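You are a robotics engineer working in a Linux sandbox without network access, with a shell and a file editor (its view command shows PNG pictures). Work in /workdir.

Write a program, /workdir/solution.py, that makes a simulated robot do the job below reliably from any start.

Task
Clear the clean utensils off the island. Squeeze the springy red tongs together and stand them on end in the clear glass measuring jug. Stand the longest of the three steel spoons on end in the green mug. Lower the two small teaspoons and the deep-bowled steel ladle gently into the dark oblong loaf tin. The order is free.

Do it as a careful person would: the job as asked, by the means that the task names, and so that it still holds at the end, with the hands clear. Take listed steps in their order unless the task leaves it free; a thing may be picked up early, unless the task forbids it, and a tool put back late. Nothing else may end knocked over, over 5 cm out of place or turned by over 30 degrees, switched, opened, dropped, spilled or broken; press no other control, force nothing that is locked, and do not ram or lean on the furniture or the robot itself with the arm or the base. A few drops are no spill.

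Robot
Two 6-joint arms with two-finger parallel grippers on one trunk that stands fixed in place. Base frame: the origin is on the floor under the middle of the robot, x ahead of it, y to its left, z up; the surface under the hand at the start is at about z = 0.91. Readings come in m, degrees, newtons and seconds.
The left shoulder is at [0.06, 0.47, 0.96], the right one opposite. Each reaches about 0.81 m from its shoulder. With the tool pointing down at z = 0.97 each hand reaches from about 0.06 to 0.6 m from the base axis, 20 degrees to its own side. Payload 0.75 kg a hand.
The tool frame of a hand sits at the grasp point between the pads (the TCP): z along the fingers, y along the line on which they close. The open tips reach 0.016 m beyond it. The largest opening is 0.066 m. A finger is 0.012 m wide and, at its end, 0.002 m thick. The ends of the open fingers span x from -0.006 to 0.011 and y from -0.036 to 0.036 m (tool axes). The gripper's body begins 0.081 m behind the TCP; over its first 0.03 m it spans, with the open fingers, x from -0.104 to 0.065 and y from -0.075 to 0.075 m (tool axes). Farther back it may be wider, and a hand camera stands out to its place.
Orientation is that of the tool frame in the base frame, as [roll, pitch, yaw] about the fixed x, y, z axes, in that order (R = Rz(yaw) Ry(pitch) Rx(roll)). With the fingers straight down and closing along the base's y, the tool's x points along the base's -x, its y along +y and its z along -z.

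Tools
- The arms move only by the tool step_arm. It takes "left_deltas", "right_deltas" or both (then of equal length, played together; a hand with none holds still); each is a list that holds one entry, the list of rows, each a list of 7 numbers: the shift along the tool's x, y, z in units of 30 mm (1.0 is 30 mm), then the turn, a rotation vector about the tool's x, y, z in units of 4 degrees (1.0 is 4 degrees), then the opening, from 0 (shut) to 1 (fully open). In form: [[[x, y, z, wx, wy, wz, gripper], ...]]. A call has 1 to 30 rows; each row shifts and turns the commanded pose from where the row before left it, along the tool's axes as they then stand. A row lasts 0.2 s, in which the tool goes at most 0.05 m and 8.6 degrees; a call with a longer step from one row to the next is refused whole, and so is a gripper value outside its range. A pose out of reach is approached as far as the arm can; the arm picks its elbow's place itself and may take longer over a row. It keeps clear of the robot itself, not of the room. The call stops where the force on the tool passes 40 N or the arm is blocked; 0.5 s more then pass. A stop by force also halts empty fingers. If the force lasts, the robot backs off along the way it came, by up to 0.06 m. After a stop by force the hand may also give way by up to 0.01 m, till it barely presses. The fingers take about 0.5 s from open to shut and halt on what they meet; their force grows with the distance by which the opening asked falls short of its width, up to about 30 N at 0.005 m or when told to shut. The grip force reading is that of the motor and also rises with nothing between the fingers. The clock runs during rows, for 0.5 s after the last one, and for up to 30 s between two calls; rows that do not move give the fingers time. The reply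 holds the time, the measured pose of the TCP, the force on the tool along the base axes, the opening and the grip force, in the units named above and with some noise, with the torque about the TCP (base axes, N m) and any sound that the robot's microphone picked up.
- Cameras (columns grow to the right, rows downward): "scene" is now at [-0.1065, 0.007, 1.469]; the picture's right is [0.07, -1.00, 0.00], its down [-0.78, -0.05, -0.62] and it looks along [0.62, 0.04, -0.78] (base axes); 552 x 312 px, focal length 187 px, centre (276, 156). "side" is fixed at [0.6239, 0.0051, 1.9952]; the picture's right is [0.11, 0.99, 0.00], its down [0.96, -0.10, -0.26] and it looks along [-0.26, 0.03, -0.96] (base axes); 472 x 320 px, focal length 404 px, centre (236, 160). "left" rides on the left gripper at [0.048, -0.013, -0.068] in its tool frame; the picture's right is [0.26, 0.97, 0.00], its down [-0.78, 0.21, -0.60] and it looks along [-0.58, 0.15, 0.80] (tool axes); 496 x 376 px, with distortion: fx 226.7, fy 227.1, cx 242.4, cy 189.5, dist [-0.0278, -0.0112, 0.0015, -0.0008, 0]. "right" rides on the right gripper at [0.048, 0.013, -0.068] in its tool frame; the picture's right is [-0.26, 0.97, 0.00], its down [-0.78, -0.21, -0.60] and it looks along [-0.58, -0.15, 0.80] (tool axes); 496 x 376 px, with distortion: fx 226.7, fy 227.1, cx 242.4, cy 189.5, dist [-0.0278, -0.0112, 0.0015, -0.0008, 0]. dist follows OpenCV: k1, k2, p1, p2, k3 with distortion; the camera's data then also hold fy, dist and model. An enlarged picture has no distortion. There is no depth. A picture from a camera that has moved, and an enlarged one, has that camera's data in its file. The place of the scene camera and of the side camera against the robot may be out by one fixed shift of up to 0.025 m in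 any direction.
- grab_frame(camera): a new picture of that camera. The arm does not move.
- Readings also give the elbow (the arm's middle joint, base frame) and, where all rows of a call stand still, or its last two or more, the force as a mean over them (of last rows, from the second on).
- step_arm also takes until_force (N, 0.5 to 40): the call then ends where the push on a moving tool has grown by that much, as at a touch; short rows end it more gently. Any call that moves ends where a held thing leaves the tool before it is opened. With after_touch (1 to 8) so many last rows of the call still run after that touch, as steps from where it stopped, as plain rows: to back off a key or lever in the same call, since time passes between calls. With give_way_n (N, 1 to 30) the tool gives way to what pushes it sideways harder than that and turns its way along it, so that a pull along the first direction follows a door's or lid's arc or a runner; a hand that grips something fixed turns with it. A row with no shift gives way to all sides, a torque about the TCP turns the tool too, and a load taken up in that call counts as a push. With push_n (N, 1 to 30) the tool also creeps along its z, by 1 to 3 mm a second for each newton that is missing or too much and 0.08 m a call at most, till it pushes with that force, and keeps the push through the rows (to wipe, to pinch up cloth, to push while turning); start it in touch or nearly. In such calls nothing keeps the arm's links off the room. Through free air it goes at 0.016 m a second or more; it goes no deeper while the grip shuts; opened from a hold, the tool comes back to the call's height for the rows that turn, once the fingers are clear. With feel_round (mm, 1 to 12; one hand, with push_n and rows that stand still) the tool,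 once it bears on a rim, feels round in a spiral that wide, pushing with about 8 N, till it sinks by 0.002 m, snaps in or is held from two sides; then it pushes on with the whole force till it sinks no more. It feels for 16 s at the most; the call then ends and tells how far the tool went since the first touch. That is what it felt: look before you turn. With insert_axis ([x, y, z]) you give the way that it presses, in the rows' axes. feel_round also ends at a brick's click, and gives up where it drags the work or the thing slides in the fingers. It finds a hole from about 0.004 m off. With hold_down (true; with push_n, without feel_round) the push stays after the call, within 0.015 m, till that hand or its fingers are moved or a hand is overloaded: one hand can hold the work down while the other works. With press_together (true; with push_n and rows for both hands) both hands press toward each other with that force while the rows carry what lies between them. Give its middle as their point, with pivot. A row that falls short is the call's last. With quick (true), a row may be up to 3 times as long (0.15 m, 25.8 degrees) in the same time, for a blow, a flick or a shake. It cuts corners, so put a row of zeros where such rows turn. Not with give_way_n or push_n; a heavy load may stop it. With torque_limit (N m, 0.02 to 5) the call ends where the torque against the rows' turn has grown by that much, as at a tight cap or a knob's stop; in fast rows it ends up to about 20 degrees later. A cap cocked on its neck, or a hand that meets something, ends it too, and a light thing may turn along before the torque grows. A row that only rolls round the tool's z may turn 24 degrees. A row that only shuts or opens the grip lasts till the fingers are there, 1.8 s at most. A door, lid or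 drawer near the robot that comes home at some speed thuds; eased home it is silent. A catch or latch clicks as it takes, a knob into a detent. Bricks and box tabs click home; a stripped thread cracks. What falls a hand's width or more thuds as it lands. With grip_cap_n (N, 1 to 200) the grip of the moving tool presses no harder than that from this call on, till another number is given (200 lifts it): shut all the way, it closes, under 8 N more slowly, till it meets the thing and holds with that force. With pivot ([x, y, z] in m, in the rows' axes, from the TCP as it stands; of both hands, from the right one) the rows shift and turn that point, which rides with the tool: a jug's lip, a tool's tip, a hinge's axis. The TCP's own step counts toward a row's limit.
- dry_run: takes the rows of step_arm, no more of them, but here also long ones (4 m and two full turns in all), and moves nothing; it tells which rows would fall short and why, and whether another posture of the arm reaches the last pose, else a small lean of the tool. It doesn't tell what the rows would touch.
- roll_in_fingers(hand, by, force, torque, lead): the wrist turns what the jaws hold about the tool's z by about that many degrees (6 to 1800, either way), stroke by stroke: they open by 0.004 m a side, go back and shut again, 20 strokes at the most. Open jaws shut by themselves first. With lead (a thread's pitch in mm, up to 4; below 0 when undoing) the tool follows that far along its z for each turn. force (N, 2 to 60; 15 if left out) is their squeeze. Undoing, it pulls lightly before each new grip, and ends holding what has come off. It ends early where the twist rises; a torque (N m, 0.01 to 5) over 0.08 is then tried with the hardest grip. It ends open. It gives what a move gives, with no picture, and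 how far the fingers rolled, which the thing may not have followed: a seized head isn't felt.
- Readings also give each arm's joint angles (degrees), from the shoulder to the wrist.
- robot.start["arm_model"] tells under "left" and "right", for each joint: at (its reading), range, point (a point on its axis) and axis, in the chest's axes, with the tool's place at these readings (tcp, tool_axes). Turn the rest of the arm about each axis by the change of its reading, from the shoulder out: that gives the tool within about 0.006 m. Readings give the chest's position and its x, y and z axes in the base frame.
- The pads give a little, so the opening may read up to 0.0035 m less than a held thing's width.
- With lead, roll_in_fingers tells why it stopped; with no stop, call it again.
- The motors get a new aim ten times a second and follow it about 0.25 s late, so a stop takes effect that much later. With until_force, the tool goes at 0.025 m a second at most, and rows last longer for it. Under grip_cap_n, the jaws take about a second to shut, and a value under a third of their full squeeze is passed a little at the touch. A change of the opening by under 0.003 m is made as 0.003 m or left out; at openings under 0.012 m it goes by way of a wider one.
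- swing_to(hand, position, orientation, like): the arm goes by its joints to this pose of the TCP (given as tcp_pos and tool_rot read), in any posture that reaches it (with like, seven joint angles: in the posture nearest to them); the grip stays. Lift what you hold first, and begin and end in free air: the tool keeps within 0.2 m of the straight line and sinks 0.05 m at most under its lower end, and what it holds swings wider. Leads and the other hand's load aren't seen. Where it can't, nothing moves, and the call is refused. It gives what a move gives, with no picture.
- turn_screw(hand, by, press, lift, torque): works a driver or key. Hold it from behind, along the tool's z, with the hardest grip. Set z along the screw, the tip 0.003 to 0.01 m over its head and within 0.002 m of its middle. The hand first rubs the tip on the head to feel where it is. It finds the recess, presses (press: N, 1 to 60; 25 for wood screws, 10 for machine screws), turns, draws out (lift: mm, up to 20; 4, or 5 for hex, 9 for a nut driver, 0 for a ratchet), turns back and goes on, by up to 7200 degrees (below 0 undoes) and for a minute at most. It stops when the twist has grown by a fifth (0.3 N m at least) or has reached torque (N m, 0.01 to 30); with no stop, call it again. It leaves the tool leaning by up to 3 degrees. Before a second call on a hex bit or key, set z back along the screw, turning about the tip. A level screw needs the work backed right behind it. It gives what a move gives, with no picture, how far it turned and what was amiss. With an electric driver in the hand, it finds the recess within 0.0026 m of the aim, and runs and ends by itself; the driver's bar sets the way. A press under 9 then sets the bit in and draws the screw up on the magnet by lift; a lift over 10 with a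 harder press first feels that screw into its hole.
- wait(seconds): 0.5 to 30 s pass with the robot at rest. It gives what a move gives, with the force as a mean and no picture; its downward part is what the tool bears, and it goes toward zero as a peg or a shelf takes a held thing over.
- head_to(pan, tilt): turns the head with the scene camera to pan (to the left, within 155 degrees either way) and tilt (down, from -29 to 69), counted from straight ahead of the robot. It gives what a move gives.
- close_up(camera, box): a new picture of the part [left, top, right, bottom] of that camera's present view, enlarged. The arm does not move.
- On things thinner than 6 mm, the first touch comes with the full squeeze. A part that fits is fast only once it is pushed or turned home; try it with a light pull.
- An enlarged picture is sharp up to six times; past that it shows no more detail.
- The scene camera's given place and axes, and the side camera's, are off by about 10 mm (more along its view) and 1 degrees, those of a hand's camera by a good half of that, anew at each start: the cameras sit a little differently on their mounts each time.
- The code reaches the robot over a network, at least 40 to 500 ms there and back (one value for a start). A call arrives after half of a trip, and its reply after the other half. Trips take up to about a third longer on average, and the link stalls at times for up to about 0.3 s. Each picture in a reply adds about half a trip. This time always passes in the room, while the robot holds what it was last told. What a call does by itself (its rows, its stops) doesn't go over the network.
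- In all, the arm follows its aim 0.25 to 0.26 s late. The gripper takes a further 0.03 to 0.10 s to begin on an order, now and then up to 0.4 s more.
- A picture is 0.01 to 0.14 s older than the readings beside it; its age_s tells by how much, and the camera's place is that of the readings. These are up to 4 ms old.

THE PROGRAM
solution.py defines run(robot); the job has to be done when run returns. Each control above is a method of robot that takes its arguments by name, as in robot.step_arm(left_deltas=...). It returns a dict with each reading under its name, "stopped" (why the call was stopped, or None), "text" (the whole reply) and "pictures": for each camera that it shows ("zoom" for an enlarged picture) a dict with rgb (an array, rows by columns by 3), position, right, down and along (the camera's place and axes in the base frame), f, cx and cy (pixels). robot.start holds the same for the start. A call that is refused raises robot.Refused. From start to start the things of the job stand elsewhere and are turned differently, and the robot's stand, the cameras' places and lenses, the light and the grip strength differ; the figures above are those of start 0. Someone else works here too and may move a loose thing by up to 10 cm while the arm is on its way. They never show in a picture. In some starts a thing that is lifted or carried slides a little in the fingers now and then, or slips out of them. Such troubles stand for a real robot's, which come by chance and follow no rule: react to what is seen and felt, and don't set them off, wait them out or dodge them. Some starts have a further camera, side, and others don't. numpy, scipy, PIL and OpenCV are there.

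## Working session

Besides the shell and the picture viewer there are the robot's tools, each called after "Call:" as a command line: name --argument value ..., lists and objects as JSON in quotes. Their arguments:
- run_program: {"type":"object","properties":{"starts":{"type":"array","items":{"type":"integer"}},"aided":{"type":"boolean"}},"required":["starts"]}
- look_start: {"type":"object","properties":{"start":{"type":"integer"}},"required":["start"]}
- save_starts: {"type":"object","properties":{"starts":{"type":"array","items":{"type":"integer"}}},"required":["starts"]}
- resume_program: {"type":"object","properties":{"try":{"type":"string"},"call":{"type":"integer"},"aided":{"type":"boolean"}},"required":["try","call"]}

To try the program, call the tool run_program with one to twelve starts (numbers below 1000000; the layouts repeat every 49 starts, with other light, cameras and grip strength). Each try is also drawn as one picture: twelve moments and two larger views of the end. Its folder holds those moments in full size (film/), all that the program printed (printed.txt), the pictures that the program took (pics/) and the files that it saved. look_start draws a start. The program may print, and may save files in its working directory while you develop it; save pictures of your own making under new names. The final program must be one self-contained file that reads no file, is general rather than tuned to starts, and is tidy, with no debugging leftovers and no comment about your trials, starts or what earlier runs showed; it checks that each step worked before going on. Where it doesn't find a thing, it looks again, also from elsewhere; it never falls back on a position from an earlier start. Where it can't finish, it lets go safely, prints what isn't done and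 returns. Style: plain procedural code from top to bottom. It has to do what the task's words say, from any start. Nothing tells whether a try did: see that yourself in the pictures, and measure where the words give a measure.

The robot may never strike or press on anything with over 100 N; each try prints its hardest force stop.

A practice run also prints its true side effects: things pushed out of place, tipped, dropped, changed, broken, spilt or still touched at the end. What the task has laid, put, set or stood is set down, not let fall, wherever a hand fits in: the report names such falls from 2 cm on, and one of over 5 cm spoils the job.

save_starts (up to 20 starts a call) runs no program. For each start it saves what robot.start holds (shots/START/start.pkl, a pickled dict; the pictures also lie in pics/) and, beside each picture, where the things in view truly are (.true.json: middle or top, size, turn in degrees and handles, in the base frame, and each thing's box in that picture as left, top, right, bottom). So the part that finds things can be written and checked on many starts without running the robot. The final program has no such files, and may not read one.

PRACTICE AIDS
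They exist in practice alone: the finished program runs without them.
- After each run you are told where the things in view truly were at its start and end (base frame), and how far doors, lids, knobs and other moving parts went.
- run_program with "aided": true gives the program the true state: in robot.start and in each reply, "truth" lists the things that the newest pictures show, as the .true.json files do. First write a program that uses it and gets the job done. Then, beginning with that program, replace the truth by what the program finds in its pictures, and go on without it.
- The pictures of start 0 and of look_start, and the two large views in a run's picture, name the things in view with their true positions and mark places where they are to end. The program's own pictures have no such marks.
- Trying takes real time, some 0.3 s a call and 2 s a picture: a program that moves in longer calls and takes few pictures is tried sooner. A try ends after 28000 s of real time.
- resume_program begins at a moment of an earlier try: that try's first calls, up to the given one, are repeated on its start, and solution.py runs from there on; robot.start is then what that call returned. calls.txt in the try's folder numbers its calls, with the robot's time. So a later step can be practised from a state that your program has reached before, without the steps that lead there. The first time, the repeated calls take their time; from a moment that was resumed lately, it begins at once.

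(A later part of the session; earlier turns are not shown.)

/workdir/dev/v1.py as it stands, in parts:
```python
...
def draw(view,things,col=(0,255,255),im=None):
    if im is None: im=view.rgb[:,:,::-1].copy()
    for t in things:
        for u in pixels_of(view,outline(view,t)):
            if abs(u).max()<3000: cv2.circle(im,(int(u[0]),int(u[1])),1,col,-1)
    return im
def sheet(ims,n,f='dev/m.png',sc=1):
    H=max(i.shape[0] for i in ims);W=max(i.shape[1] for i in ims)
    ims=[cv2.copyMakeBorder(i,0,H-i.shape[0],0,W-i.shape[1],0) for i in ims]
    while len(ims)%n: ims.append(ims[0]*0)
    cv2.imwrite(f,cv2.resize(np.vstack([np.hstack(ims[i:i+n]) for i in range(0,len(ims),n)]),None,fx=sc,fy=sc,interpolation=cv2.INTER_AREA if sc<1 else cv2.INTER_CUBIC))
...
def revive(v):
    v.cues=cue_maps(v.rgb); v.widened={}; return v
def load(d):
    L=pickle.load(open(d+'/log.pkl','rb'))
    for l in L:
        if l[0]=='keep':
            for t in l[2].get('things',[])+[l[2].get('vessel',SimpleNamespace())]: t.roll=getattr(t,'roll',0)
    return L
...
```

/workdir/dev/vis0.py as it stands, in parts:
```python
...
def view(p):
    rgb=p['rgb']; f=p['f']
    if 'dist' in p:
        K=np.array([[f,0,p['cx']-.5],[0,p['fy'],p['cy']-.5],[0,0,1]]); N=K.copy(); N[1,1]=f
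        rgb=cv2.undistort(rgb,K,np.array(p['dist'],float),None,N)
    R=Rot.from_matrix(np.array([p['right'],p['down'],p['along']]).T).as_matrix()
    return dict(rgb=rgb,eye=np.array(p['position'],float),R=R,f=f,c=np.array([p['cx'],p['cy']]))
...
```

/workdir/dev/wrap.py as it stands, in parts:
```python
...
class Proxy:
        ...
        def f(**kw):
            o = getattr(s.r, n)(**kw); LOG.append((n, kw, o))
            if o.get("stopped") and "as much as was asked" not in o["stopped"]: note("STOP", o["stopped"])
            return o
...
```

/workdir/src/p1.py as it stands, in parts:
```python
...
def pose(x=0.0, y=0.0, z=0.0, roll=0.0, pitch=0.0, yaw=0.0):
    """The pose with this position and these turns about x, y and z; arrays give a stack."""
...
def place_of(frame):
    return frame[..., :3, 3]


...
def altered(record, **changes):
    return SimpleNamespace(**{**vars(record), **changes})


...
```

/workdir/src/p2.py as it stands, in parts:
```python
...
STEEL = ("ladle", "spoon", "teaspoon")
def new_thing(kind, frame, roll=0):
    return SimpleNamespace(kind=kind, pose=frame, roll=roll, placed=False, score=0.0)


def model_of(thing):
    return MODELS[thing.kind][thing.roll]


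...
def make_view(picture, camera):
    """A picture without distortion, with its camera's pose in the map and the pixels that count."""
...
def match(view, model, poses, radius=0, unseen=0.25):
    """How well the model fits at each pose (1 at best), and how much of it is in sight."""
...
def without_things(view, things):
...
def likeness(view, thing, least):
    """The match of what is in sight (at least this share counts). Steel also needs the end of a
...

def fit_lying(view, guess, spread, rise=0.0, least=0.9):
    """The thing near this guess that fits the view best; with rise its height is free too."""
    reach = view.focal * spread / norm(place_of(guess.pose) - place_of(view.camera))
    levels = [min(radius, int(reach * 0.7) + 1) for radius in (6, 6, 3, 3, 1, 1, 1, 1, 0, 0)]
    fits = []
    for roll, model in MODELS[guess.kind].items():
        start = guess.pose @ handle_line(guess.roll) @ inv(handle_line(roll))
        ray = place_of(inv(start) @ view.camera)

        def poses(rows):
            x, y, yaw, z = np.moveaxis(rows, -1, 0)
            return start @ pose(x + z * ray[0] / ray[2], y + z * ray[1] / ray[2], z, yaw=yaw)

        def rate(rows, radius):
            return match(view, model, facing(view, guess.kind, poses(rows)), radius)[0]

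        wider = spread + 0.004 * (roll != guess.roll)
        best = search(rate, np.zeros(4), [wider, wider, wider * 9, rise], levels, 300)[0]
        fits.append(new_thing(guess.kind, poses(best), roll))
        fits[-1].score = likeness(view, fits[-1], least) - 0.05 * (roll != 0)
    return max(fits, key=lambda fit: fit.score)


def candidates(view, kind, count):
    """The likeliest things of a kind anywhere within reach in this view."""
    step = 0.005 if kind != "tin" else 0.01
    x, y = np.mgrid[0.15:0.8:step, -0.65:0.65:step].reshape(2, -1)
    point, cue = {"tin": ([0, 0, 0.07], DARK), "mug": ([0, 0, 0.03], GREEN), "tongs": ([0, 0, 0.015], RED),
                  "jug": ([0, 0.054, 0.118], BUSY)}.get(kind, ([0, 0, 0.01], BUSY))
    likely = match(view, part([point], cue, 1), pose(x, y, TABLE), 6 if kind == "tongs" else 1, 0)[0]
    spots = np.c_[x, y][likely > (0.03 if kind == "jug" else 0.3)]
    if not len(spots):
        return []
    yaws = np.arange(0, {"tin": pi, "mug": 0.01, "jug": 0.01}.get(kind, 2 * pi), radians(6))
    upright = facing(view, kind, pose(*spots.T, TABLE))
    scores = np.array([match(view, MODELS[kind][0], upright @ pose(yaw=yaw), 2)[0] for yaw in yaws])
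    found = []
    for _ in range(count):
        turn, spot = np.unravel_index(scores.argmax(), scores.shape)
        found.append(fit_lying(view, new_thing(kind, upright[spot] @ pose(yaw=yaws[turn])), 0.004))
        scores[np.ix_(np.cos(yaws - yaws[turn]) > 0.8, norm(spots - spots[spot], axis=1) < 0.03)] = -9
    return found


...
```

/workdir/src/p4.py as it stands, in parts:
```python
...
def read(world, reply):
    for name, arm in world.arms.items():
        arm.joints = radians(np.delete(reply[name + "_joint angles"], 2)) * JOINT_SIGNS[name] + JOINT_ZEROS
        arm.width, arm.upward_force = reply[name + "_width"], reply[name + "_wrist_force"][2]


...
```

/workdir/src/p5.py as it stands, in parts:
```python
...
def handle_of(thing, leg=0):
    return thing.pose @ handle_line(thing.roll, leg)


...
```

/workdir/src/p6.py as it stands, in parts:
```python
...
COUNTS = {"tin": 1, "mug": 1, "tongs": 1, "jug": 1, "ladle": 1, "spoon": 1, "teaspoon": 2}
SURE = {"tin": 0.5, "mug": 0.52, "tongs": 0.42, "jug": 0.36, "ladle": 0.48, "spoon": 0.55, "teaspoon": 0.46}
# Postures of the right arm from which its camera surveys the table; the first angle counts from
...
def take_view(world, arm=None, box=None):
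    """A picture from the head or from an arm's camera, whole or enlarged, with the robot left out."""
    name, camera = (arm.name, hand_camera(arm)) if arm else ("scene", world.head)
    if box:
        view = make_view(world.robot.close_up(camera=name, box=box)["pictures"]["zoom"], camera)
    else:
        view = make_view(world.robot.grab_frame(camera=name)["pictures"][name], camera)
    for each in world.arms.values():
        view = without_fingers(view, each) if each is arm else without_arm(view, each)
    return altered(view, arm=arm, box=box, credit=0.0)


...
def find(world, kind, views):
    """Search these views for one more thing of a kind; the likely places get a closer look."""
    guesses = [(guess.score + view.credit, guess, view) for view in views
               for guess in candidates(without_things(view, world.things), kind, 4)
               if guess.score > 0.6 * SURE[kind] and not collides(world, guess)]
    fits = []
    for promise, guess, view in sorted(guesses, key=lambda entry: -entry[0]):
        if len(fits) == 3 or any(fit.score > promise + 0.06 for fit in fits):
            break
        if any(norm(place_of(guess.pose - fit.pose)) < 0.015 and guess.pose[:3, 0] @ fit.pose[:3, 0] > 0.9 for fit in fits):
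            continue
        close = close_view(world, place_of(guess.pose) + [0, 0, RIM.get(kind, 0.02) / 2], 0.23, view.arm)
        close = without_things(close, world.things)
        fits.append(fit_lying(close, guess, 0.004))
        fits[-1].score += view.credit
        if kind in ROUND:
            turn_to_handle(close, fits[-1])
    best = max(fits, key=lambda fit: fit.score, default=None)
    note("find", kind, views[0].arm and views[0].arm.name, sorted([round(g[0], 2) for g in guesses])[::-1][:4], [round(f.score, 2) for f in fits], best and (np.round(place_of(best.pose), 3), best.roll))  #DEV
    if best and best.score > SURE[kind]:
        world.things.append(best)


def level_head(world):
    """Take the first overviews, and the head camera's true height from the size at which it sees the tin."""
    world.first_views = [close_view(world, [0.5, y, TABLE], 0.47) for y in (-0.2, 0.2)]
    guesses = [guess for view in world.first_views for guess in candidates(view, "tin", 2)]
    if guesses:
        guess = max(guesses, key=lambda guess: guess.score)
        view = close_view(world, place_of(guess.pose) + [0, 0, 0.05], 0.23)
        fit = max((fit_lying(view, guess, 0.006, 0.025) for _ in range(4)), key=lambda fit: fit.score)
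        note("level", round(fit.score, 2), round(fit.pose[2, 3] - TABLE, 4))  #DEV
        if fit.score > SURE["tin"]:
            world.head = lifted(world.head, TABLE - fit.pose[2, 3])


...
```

```bash
cd /workdir && export OMP_NUM_THREADS=1 OPENBLAS_NUM_THREADS=1 && (python dev/fake.py 0 'runs/008_start1[56]' '[15,16]' > /tmp/a.txt 2>&1; python dev/fake.py 0 'runs/008_start43' '[43]' >> /tmp/a.txt 2>&1 & python dev/fake.py 1 'runs/008_start1[56]' '[15,16]' > /tmp/b.txt 2>&1; wait); cat /tmp/a.txt /tmp/b.txt; grep -h find runs/008_start15/notes.txt runs/008_start16/notes.txt runs/008_start43/notes.txt | grep -E 'spoon|tongs' | head -20; python dev/pc.py 008_start15 3 1 6 7 2>&1 | tail -1; cat dev/pc.py
```

```text
15 31s missing ['spoon'] err [2.5 1.5 1.4 0.7 3.5 1.7 0.9] yaw [  -0.8   -0.3 -178.8    2.3    0.4   -0. ] score [75 87 79 62 59 68 70] []
level 0.75 0.0194
find tin None [(0.76), (0.75), (0.75), (0.53)] [(0.75)] (array([ 0.4, -0.1,  0.9]), 0)
find mug None [(0.83), (0.83), (0.83), (0.83)] [(0.87), (0.87), (0.87)] (array([0.7, 0.1, 0.9]), 0)
find tongs None [(0.75), (0.7), (0.6), (0.52)] [(0.79)] (array([ 0.5, -0.2,  0.9]), 0)
find jug None [(0.62), (0.62), (0.6), (0.6)] [(0.62), (0.61), (0.61)] (array([ 0.7, -0.1,  0.9]), 0)
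find ladle None [(0.48), (0.42), (0.37), (0.37)] [(0.59)] (array([ 0.6, -0.3,  0.9]), 0)
find spoon None [(0.52), (0.48), (0.48)] [(0.14), (0.54)] (array([0.5, 0.1, 0.9]), 0)
find teaspoon None [(0.56), (0.56), (0.54), (0.45)] [(0.68)] (array([0.4, 0.1, 0.9]), 0)
find teaspoon None [(0.5), (0.45), (0.45), (0.36)] [(0.7)] (array([0.5, 0.3, 0.9]), 0)
43 34s missing ['tongs'] err [1.3 1.4 3.2 1.3 1.6 1.4 1.2] yaw [ 16.  178.3   3.8   0.1  -0.2  -0.1] score [76 92 63 67 60 64 73] []
level 0.76 0.0063
find tin None [(0.76), (0.76), (0.51), (0.48)] [(0.76)] (array([ 0.3, -0. ,  0.9]), 0)
find mug None [(0.86), (0.86), (0.86), (0.86)] [(0.92)] (array([0.6, 0.2, 0.9]), 0)
find tongs None [(0.32), (0.28)] [(0.38)] (array([ 0.4, -0.1,  0.9]), 0)
find jug None [(0.63), (0.62), (0.3), (0.3)] [(0.63), (0.62)] (array([ 0.6, -0. ,  0.9]), 0)
find ladle None [(0.58), (0.49), (0.45), (0.43)] [(0.67)] (array([ 0.5, -0.3,  0.9]), 0)
find spoon None [(0.4), (0.38)] [(0.6)] (array([0.4, 0.2, 0.9]), 0)
find teaspoon None [(0.53), (0.41), (0.33), (0.33)] [(0.64)] (array([0.3, 0.3, 0.9]), 0)
find teaspoon None [(0.42), (0.33), (0.33)] [(0.73)] (array([0.5, 0.3, 0.9]), 0)
16 33s missing ['spoon'] err [0.9 1.2 1.9 2.8 3.9 1.8 2.5] yaw [ 17.    3.  175.5  -0.8   0.9   1.5] score [72 90 89 57 58 71 68] []
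level 0.73 -0.0041
find tin None [(0.74), (0.72), (0.7), (0.67)] [(0.72)] (array([0.3, 0.1, 0.9]), 0)
find mug None [(0.85), (0.84), (0.83), (0.78)] [(0.9)] (array([0.6, 0.3, 0.9]), 0)
find tongs None [(0.86), (0.85), (0.85), (0.51)] [(0.89)] (array([ 0.5, -0.1,  0.9]), 0)
find jug None [(0.57), (0.56), (0.31), (0.3)] [(0.57), (0.56)] (array([0.6, 0.1, 0.9]), 0)
find ladle None [(0.49), (0.48), (0.34)] [(0.58)] (array([ 0.6, -0.2,  0.9]), 0)
find spoon None [(0.47)] [(0.51)] (array([0.4, 0.3, 0.9]), 0)
find teaspoon None [(0.58), (0.56), (0.47), (0.31)] [(0.71)] (array([0.4, 0.3, 0.9]), 0)
find teaspoon None [(0.53), (0.45), (0.4), (0.3)] [(0.68)] (array([0.5, 0.5, 0.9]), 0)
11 find tongs None [(0.68), (0.68), (0.66), (0.54)] [(0.77)] [ 0.543 -0.222  0.91 ]
15 find spoon None [(0.33), (0.32), (0.29), (0.21)] [(0.35), (0.06)] [0.515 0.108 0.91 ]
16 find teaspoon None [(0.47), (0.32), (0.31), (0.25)] [(0.48)] [0.46  0.291 0.91 ]
17 find teaspoon None [(0.33), (0.31), (0.25), (0.21)] [(0.34)] [0.372 0.14  0.91 ]
11 find tongs None [(0.71), (0.7), (0.7), (0.43)] [(0.85)] [ 0.474 -0.051  0.91 ]
14 find spoon None [(0.32), (0.16), (0.16), (0.13)] [(0.36)] [0.441 0.285 0.91 ]
16 find teaspoon None [(0.4), (0.38), (0.18), (0.16)] [(0.4), (0.39)] [0.37  0.339 0.91 ]
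17 find teaspoon None [(0.4), (0.18), (0.16), (0.15)] [(0.4)] [0.493 0.484 0.91 ]
66 find teaspoon None [(0.24), (0.16), (0.16), (0.15)] [(0.27)] [0.356 0.356 0.91 ]
99 find teaspoon None [(0.27), (0.17), (0.16), (0.14)] [(0.28)] [0.356 0.356 0.91 ]
123 find teaspoon None [(0.2), (0.19), (0.17), (0.16)] [(0.23), (0.02)] [0.36  0.356 0.91 ]
134 find teaspoon None [(0.19), (0.17), (0.16), (0.16)] [(0.24)] [0.359 0.356 0.91 ]
159 find teaspoon None [(0.28), (0.27), (0.2), (0.17)] [(0.29)] [0.521 0.02  0.91 ]
168 find teaspoon None [(0.26), (0.26), (0.21), (0.15)] [(0.3)] [0.52  0.017 0.91 ]
181 find teaspoon None [(0.28), (0.28), (0.2), (0.17)] [(0.29)] [0.521 0.02  0.91 ]
217 find teaspoon None [(0.29), (0.27), (0.23), (0.16)] [(0.3)] [0.52  0.017 0.91 ]
226 find tongs None [(0.73), (0.73), (0.73), (0.43)] [(0.86)] [ 0.474 -0.051  0.91 ]
230 find teaspoon None [(0.28), (0.22), (0.2), (0.17)] [(0.3)] [0.521 0.02  0.91 ]
263 find teaspoon None [(0.23), (0.16), (0.16), (0.14)] [(0.25)] [0.36  0.356 0.91 ]
298 find teaspoon None [(0.29), (0.29), (0.28), (0.22)] [(0.33), (0.28)] [0.478 0.028 0.91 ]
FileNotFoundError: [Errno 2] No such file or directory: '008_start15/log.pkl'
# pictures of calls: python dev/pc.py run ncols scale n1 n2 ...
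exec(open('dev/v1.py').read())
L=[l for l in load(sys.argv[1]) if l[0]!='keep']; ims=[]
for n in sys.argv[4:]:
    for p in L[int(n)-1][2].get('pictures',{}).values():
        im=p['rgb'][:,:,::-1].copy(); cv2.putText(im,n,(5,15),0,0.5,(0,255,255),1); ims.append(im)
sheet(ims,int(sys.argv[2]),sc=float(sys.argv[3]))
```

```bash
cd /workdir && export OMP_NUM_THREADS=1 OPENBLAS_NUM_THREADS=1 && python - <<'E'
s=open('src/p2.py').read()
s=s.replace("rise=0.0, least=0.9","rise=0.0, least=0.8")
s=s.replace('''def candidates(view''','''def wrong_size(view, fit, least=0.8):
    """Whether a spoon of the other size, with its bowl in the same place, fits better."""
    if fit.kind not in ("spoon", "teaspoon"):
        return False
    kind, offset = ("teaspoon", 0.0165) if fit.kind == "spoon" else ("spoon", -0.0165)
    return fit_lying(view, new_thing(kind, fit.pose @ pose(offset), fit.roll), 0.005, least=least).score > fit.score


def candidates(view''')
open('src/p2.py','w').write(s)
E
cat > dev/cand5.py <<'E'
exec(open('dev/v1.py').read())
C=pickle.load(open('dev/cand_0.pkl','rb'))+pickle.load(open('dev/cand_1.pkl','rb'))
for kind in STEEL:
  for close in (1,0):
    P=[];N=[]
    for c in C:
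        if c['kind']!=kind or (c['focal']>700 or c['cam']!='scene')!=close or (c['score']<0.33 and not c['lab']): continue
        v=revive(SimpleNamespace(**c)); v.seen=v.seen.astype(np.float32); t=new_thing(kind,c['pose'],c['roll']); t.score=likeness(v,t,0.8)-0.05*(t.roll!=0)
        (P if c['lab'] else N).append((round(float(t.score),2),'W'*bool(wrong_size(v,t)),c['near'][:3]))
    print(kind,close,'true',' '.join('%.2f%s'%p[:2] for p in sorted(P)[:9]),'W:',sum(p[1]=='W' for p in P),'| false',' '.join('%.2f%s/%s'%p for p in sorted(N)[::-1][:12]))
E
cat > dev/fv.py <<'E'
exec(open('dev/v1.py').read())
for d in sorted(glob.glob('runs/008_*')):
    L=load(d); K=[l[2] for l in L if l[0]=='keep' and l[1]=='map'][0]
    V=[make_view(l[2]['pictures']['zoom'],K['head']) for l in L if l[0]=='close_up'][:2] if 0 else [make_view(l[2]['pictures']['zoom'],K['head']) for l in [l for l in L if l[0]=='close_up'][:2]]
    o=''
    for k in('tin','mug','tongs','jug'):
        G=[g for v in V for g in candidates(without_things(v,[t for t in K['things'] if t.kind==k or list(COUNTS).index(t.kind)<list(COUNTS).index(k)]),k,3)]
        o+=' %s %.2f'%(k,max([g.score for g in G],default=0))
    print(d,o,flush=True)
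E
(python dev/cand5.py > /tmp/a.txt 2>&1 & python dev/fv.py > /tmp/b.txt 2>&1; wait); cat /tmp/a.txt /tmp/b.txt
```

```text
ladle 1 true 0.46 0.49 0.50 0.53 0.55 0.55 0.59 0.59 0.60 W: 0 | false 0.46/- 0.45/mug 0.45/- 0.45/- 0.45/- 0.44/tea 0.44/- 0.43/- 0.43/- 0.43/- 0.42/mug 0.42/-
ladle 0 true 0.39 0.50 0.51 0.51 0.52 0.53 0.54 0.56 0.57 W: 0 | false 0.53/- 0.51/- 0.45/tea 0.43/- 0.42/- 0.42/- 0.42/- 0.40/spo 0.40/jug 0.40/- 0.39/tea 0.39/spo
spoon 1 true 0.70 0.73 0.75 0.76 0.79 W: 0 | false 0.54W/tea 0.51W/tea 0.51/- 0.47W/tea 0.46W/tea 0.45W/tea 0.45W/tea 0.45/- 0.45/- 0.44W/tea 0.42/tea 0.42/-
spoon 0 true 0.55 0.64 0.69 0.70 0.81 W: 0 | false 0.54W/tea 0.52W/tea 0.52/- 0.51W/tea 0.50W/tea 0.47W/tea 0.44/- 0.43/- 0.42W/tea 0.42/- 0.41W/tea 0.41/-
teaspoon 1 true 0.40W 0.54 0.54 0.56 0.57 0.63 0.64 0.64 0.64 W: 1 | false 0.43/- 0.43/- 0.41/- 0.40W/- 0.40W/- 0.40/- 0.39/lad 0.38W/- 0.37W/- 0.36/- 0.35W/- 0.35/-
teaspoon 0 true 0.50 0.54 0.55 0.58 0.60 0.61 0.62 0.62 0.63 W: 0 | false 0.50/- 0.48/- 0.46/- 0.45/- 0.43W/- 0.42/- 0.41/- 0.41/- 0.40W/- 0.40/tea 0.40/- 0.40/-
runs/008_start0  tin 0.59 mug 0.20 tongs 0.26 jug 0.29
runs/008_start15  tin 0.42 mug 0.17 tongs 0.00 jug 0.26
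runs/008_start16  tin 0.49 mug 0.00 tongs 0.04 jug 0.30
runs/008_start2  tin 0.53 mug 0.23 tongs 0.26 jug 0.28
runs/008_start20  tin 0.52 mug 0.19 tongs 0.19 jug 0.28
runs/008_start25  tin 0.54 mug 0.18 tongs 0.01 jug 0.31
runs/008_start27  tin 0.60 mug 0.22 tongs 0.02 jug 0.26
runs/008_start33  tin 0.41 mug 0.15 tongs 0.24 jug 0.28
runs/008_start41  tin 0.59 mug 0.23 tongs 0.02 jug 0.35
runs/008_start43  tin 0.54 mug 0.00 tongs 0.09 jug 0.28
```

```bash
cd /workdir && python - <<'E'
s=open('src/p6.py').read()
s=s.replace('SURE = {"tin": 0.5, "mug": 0.52, "tongs": 0.42, "jug": 0.36, "ladle": 0.48, "spoon": 0.55, "teaspoon": 0.46}','SURE = {"tin": 0.6, "mug": 0.5, "tongs": 0.33, "jug": 0.42, "ladle": 0.48, "spoon": 0.53, "teaspoon": 0.46}')
s=s.replace("        fits[-1].score += view.credit\n","        fits[-1].score += view.credit - 0.2 * wrong_size(close, fits[-1])\n")
s=s.replace('if fit.score > SURE["tin"]:','if fit.score > 0.8 * SURE["tin"]:')
open('src/p6.py','w').write(s)
s=open('src/p2.py').read()
s=s.replace("def wrong_size(view, fit, least=0.8):","def wrong_size(view, fit):").replace("0.005, least=least).score > fit.score","0.005).score > fit.score")
open('src/p2.py','w').write(s)
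E
cat > dev/lk.py <<'E'
# refit the recorded looks
exec(open('dev/v1.py').read())
for d in sys.argv[1:]:
    o=''
    for l in load(d):
        if l[0]=='keep' and l[1]=='look':
            k=l[2]; v=revive(k['views'][0]); g=new_thing(k['kind'],k['guess'],k.get('guess_roll',0)); f=fit_lying(v,g,k['spread'],least=0.3)
            o+=('\n  ' if k['spread']>0.005 else ' | ')+'%s %.2f(%.2f) r%.1f seen%.2f d%.0f'%(k['kind'][:4],f.score,k['score'],f.roll,match(v,model_of(f),f.pose)[1],1000*norm(place_of(handle_of(f)-handle_of(g))))
    print(d,o)
E
export OMP_NUM_THREADS=1 OPENBLAS_NUM_THREADS=1; (python dev/lk.py runs/008_start{0,15,16,2,20} > /tmp/a.txt 2>&1 & python dev/lk.py runs/008_start{25,27,33,41,43} > /tmp/b.txt 2>&1; wait); cat /tmp/a.txt /tmp/b.txt
```

```text
runs/008_start0 
  teas 0.60(0.42) r0.0 seen1.00 d3 | teas 0.75(0.53) r0.0 seen0.90 d2
  teas 0.78(0.55) r0.0 seen1.00 d0 | teas 0.71(0.42) r0.0 seen0.79 d1
  ladl 0.43(0.28) r0.0 seen1.00 d5 | ladl 0.55(0.20) r-1.4 seen0.38 d5
  ladl 0.44(0.29) r0.0 seen1.00 d4 | ladl 0.57(0.21) r-1.4 seen0.38 d6
  spoo 0.70(0.52) r0.0 seen1.00 d4 | spoo 0.68(0.34) r0.0 seen0.46 d2
  tong 0.64(0.50) r0.0 seen0.92 d2 | tong 0.62(0.50) r0.0 seen0.80 d4
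  ladl 0.42(0.28) r0.0 seen1.00 d4 | ladl 0.58(0.28) r-1.4 seen0.38 d5
runs/008_start15 
  teas 0.75(0.59) r0.0 seen1.00 d3 | teas 0.76(0.50) r0.0 seen0.79 d2
  teas 0.72(0.48) r0.0 seen1.00 d2 | teas 0.74(0.48) r0.0 seen0.79 d2
  ladl 0.71(0.52) r0.0 seen1.00 d4 | ladl 0.21(0.17) r-1.4 seen0.18 d33
  spoo 0.78(0.60) r0.0 seen1.00 d3 | spoo 0.68(0.40) r0.0 seen0.48 d1
  tong 0.83(0.66) r0.0 seen0.86 d3 | tong 0.82(0.56) r0.0 seen0.62 d1
  ladl 0.54(0.39) r-0.7 seen0.87 d13 | ladl 0.58(0.31) r-0.7 seen0.54 d5
runs/008_start16 
  teas 0.74(0.51) r0.0 seen1.00 d2 | teas 0.66(0.39) r0.0 seen0.63 d1
  teas 0.59(0.45) r0.0 seen1.00 d1 | teas 0.83(0.53) r0.0 seen0.61 d0
  teas 0.70(0.44) r0.0 seen1.00 d2 | teas 0.63(0.32) r0.0 seen0.58 d1
  ladl 0.40(0.23) r0.0 seen0.74 d6
  ladl 0.67(0.45) r0.0 seen1.00 d5 | ladl 0.65(0.35) r0.0 seen0.70 d3
  teas 0.25(0.13) r0.0 seen0.57 d5
  teas 0.36(0.17) r0.0 seen1.00 d10
  spoo 0.64(0.33) r3.1 seen1.00 d2 | spoo 0.68(0.33) r0.0 seen0.57 d1
  tong 0.78(0.69) r0.0 seen0.96 d3 | tong 0.70(0.38) r0.0 seen0.27 d17
  tong 0.84(0.58) r0.0 seen0.64 d7 | tong 0.90(0.61) r0.0 seen0.62 d2
  ladl 0.56(0.29) r-0.7 seen1.00 d8 | ladl 0.57(0.31) r-0.7 seen0.78 d10
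  teas 0.40(0.11) r3.1 seen0.54 d92
  teas 0.34(0.12) r3.1 seen0.52 d91
  teas 0.22(0.13) r0.0 seen0.63 d55
  teas 0.51(0.33) r0.0 seen1.00 d4 | teas 0.55(0.33) r0.0 seen0.58 d2
runs/008_start2 
  teas 0.68(0.45) r0.0 seen1.00 d1 | teas 0.64(0.45) r0.0 seen0.91 d2
  teas 0.75(0.56) r0.0 seen0.80 d3 | teas 0.74(0.47) r0.0 seen0.64 d1
  ladl 0.54(0.36) r0.0 seen1.00 d8 | ladl 0.65(0.37) r0.7 seen0.56 d5
  spoo 0.73(0.57) r0.0 seen1.00 d1 | spoo 0.62(0.36) r0.0 seen0.52 d4
  tong 0.63(0.52) r0.0 seen0.92 d2 | tong 0.38(0.35) r0.0 seen0.80 d21
  tong 0.65(0.54) r0.0 seen0.92 d4 | tong 0.64(0.53) r0.0 seen0.84 d2
runs/008_start20 
  teas 0.77(0.56) r0.0 seen1.00 d1 | teas 0.56(0.04) r3.1 seen0.29 d76
  teas 0.74(0.52) r0.0 seen1.00 d1 | teas 0.69(0.45) r0.0 seen0.85 d1
  ladl 0.60(0.44) r0.0 seen1.00 d2 | ladl 0.72(0.39) r0.0 seen0.53 d2
  spoo 0.78(0.53) r0.0 seen0.73 d1 | spoo 0.74(0.42) r0.0 seen0.48 d1
  tong 0.86(0.65) r0.0 seen0.79 d4 | tong 0.54(0.36) r0.0 seen0.19 d1
  tong 0.71(0.62) r0.0 seen0.92 d4 | tong 0.68(0.56) r0.0 seen0.78 d8
  teas 0.27(0.20) r0.0 seen1.00 d9
  teas 0.20(0.10) r0.0 seen0.92 d15
runs/008_start25 
  teas 0.62(0.44) r0.0 seen1.00 d5 | teas 0.65(0.34) r0.0 seen0.77 d0
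  teas 0.82(0.63) r0.0 seen1.00 d4 | teas 0.67(0.30) r3.1 seen0.67 d2
  ladl 0.55(0.28) r-1.4 seen0.48 d9 | ladl 0.64(0.20) r-1.4 seen0.34 d12
  ladl 0.58(0.22) r-1.4 seen0.40 d9
  spoo 0.68(0.47) r0.0 seen0.79 d5 | spoo 0.68(0.36) r0.0 seen0.48 d1
  tong 0.86(0.56) r0.0 seen0.62 d6 | tong 0.87(0.59) r0.0 seen0.60 d2
  ladl 0.71(0.51) r0.0 seen1.00 d5 | ladl 0.59(0.35) r-1.4 seen0.54 d10
runs/008_start27 
  teas 0.73(0.59) r0.0 seen1.00 d4 | teas 0.77(0.53) r0.0 seen0.73 d2
  teas 0.75(0.46) r0.0 seen1.00 d3 | teas 0.66(0.48) r0.0 seen1.00 d4
  ladl 0.56(0.38) r0.0 seen1.00 d13 | ladl 0.48(0.19) r-1.4 seen0.43 d1
  ladl 0.52(0.35) r0.0 seen1.00 d13 | ladl 0.50(0.18) r-1.4 seen0.43 d2
  spoo 0.69(0.49) r0.0 seen0.85 d2 | spoo 0.64(0.36) r0.0 seen0.52 d1
  tong 0.80(0.63) r0.0 seen0.93 d4 | tong 0.79(0.48) r0.0 seen0.53 d3
  tong 0.70(0.61) r0.0 seen0.97 d2 | tong 0.73(0.55) r0.0 seen0.84 d0
  ladl 0.43(0.24) r0.0 seen0.77 d14
  ladl 0.55(0.35) r0.0 seen1.00 d13 | ladl 0.48(0.19) r-1.4 seen0.45 d8
runs/008_start33 
  teas 0.75(0.57) r0.0 seen1.00 d3 | teas 0.75(0.56) r0.0 seen0.88 d2
  teas 0.76(0.54) r0.0 seen1.00 d3 | teas 0.72(0.49) r0.0 seen0.82 d2
  teas 0.68(0.46) r0.0 seen1.00 d4 | teas 0.66(0.41) r0.0 seen0.82 d3
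  teas 0.74(0.56) r0.0 seen1.00 d2 | teas 0.76(0.52) r0.0 seen0.88 d1
  ladl 0.50(0.29) r-0.7 seen0.75 d9 | ladl 0.64(0.20) r-1.4 seen0.38 d7
  teas 0.61(0.34) r0.0 seen0.85 d3 | teas 0.38(0.21) r0.0 seen0.64 d5
  ladl 0.49(0.29) r-0.7 seen0.75 d10 | ladl 0.63(0.19) r-1.4 seen0.38 d8
  spoo 0.74(0.50) r0.0 seen0.82 d0 | spoo 0.74(0.39) r0.0 seen0.48 d1
  spoo 0.68(0.44) r0.0 seen0.82 d2 | spoo 0.74(0.37) r0.0 seen0.48 d1
  tong 0.83(0.56) r0.0 seen0.66 d7 | tong 0.51(0.34) r0.0 seen0.19 d2
  tong 0.74(0.68) r0.0 seen1.00 d3 | tong 0.66(0.57) r0.0 seen0.85 d5
  teas 0.74(0.53) r0.0 seen0.91 d3 | teas 0.73(0.46) r0.0 seen0.73 d3
  ladl 0.52(0.30) r-0.7 seen0.71 d9 | ladl 0.64(0.19) r-1.4 seen0.38 d7
  ladl 0.50(0.30) r-0.7 seen0.71 d11 | ladl 0.63(0.20) r-1.4 seen0.38 d6
runs/008_start41 
  teas 0.78(0.62) r0.0 seen1.00 d4 | teas 0.68(0.45) r3.1 seen0.73 d4
  teas 0.68(0.47) r0.0 seen1.00 d2 | teas 0.51(0.15) r3.1 seen0.39 d56
  teas 0.70(0.46) r0.0 seen1.00 d2 | teas 0.39(0.24) r0.0 seen0.67 d2
  ladl 0.70(0.50) r0.0 seen1.00 d3 | ladl 0.72(0.44) r0.0 seen0.56 d9
  spoo 0.58(0.34) r3.1 seen1.00 d1 | spoo 0.74(0.38) r0.0 seen0.80 d4
  tong 0.80(0.68) r0.0 seen0.98 d3 | tong 0.53(0.35) r0.0 seen0.20 d4
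  tong 0.77(0.69) r0.0 seen1.00 d2 | tong 0.73(0.58) r0.0 seen0.80 d2
runs/008_start43 
  teas 0.59(0.37) r3.1 seen1.00 d2 | teas 0.83(0.59) r0.0 seen0.73 d2
  teas 0.73(0.48) r0.0 seen1.00 d3 | teas 0.75(0.49) r0.0 seen0.85 d1
  ladl 0.42(0.28) r0.0 seen1.00 d9 | ladl 0.55(0.21) r-1.4 seen0.38 d9
  ladl 0.41(0.28) r0.0 seen1.00 d10 | ladl 0.51(0.21) r-1.4 seen0.44 d4
  spoo 0.81(0.67) r0.0 seen1.00 d1 | spoo 0.68(0.39) r0.0 seen0.55 d1
  tong 0.74(0.66) r0.0 seen1.00 d6 | tong 0.73(0.48) r0.0 seen0.53 d3
  tong 0.87(0.57) r0.0 seen0.62 d5 | tong 0.88(0.58) r0.0 seen0.60 d1
  ladl 0.42(0.29) r0.0 seen1.00 d10 | ladl 0.51(0.19) r-1.4 seen0.44 d3
  ladl 0.41(0.28) r0.0 seen1.00 d10 | ladl 0.50(0.19) r-1.4 seen0.44 d4
```

```bash
cd /workdir && export OMP_NUM_THREADS=1 OPENBLAS_NUM_THREADS=1 && cat > dev/lk2.py <<'E'
# pictures of refitted looks: kinds, 1|2 (which look), max score, runs
exec(open('dev/v1.py').read())
ims=[]
for d in sys.argv[4:]:
    last=None
    for l in load(d):
        if l[0]=='keep' and l[1]=='look' and l[2]['kind'] in sys.argv[1].split(',') and str(1+(l[2]['spread']<0.005)) in sys.argv[2]:
            k=l[2]; v=revive(k['views'][0]); g=new_thing(k['kind'],k['guess'],k.get('guess_roll',0)); f=fit_lying(v,g,k['spread'],least=0.3) if 'roll' not in k else altered(new_thing(k['kind'],k['pose'],k['roll']),score=k['score'])
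            if f.score>float(sys.argv[3]) or (last is not None and abs(last-v.camera).max()<0.01): continue
            last=v.camera
            im=draw(v,[f],im=(v.rgb[:,:,::-1]*(0.6+0.4*v.seen[...,None])).astype(np.uint8))
            cv2.putText(im,'%s %.3f r%.1f %.2f'%(d[9:],k['spread'],f.roll,f.score),(5,15),0,0.5,(0,255,255),1); ims.append(im)
sheet(ims[:16],4,sc=0.9)
E
python dev/lk2.py ladle 1 0.6 runs/008*
```

```text
(no output)
```

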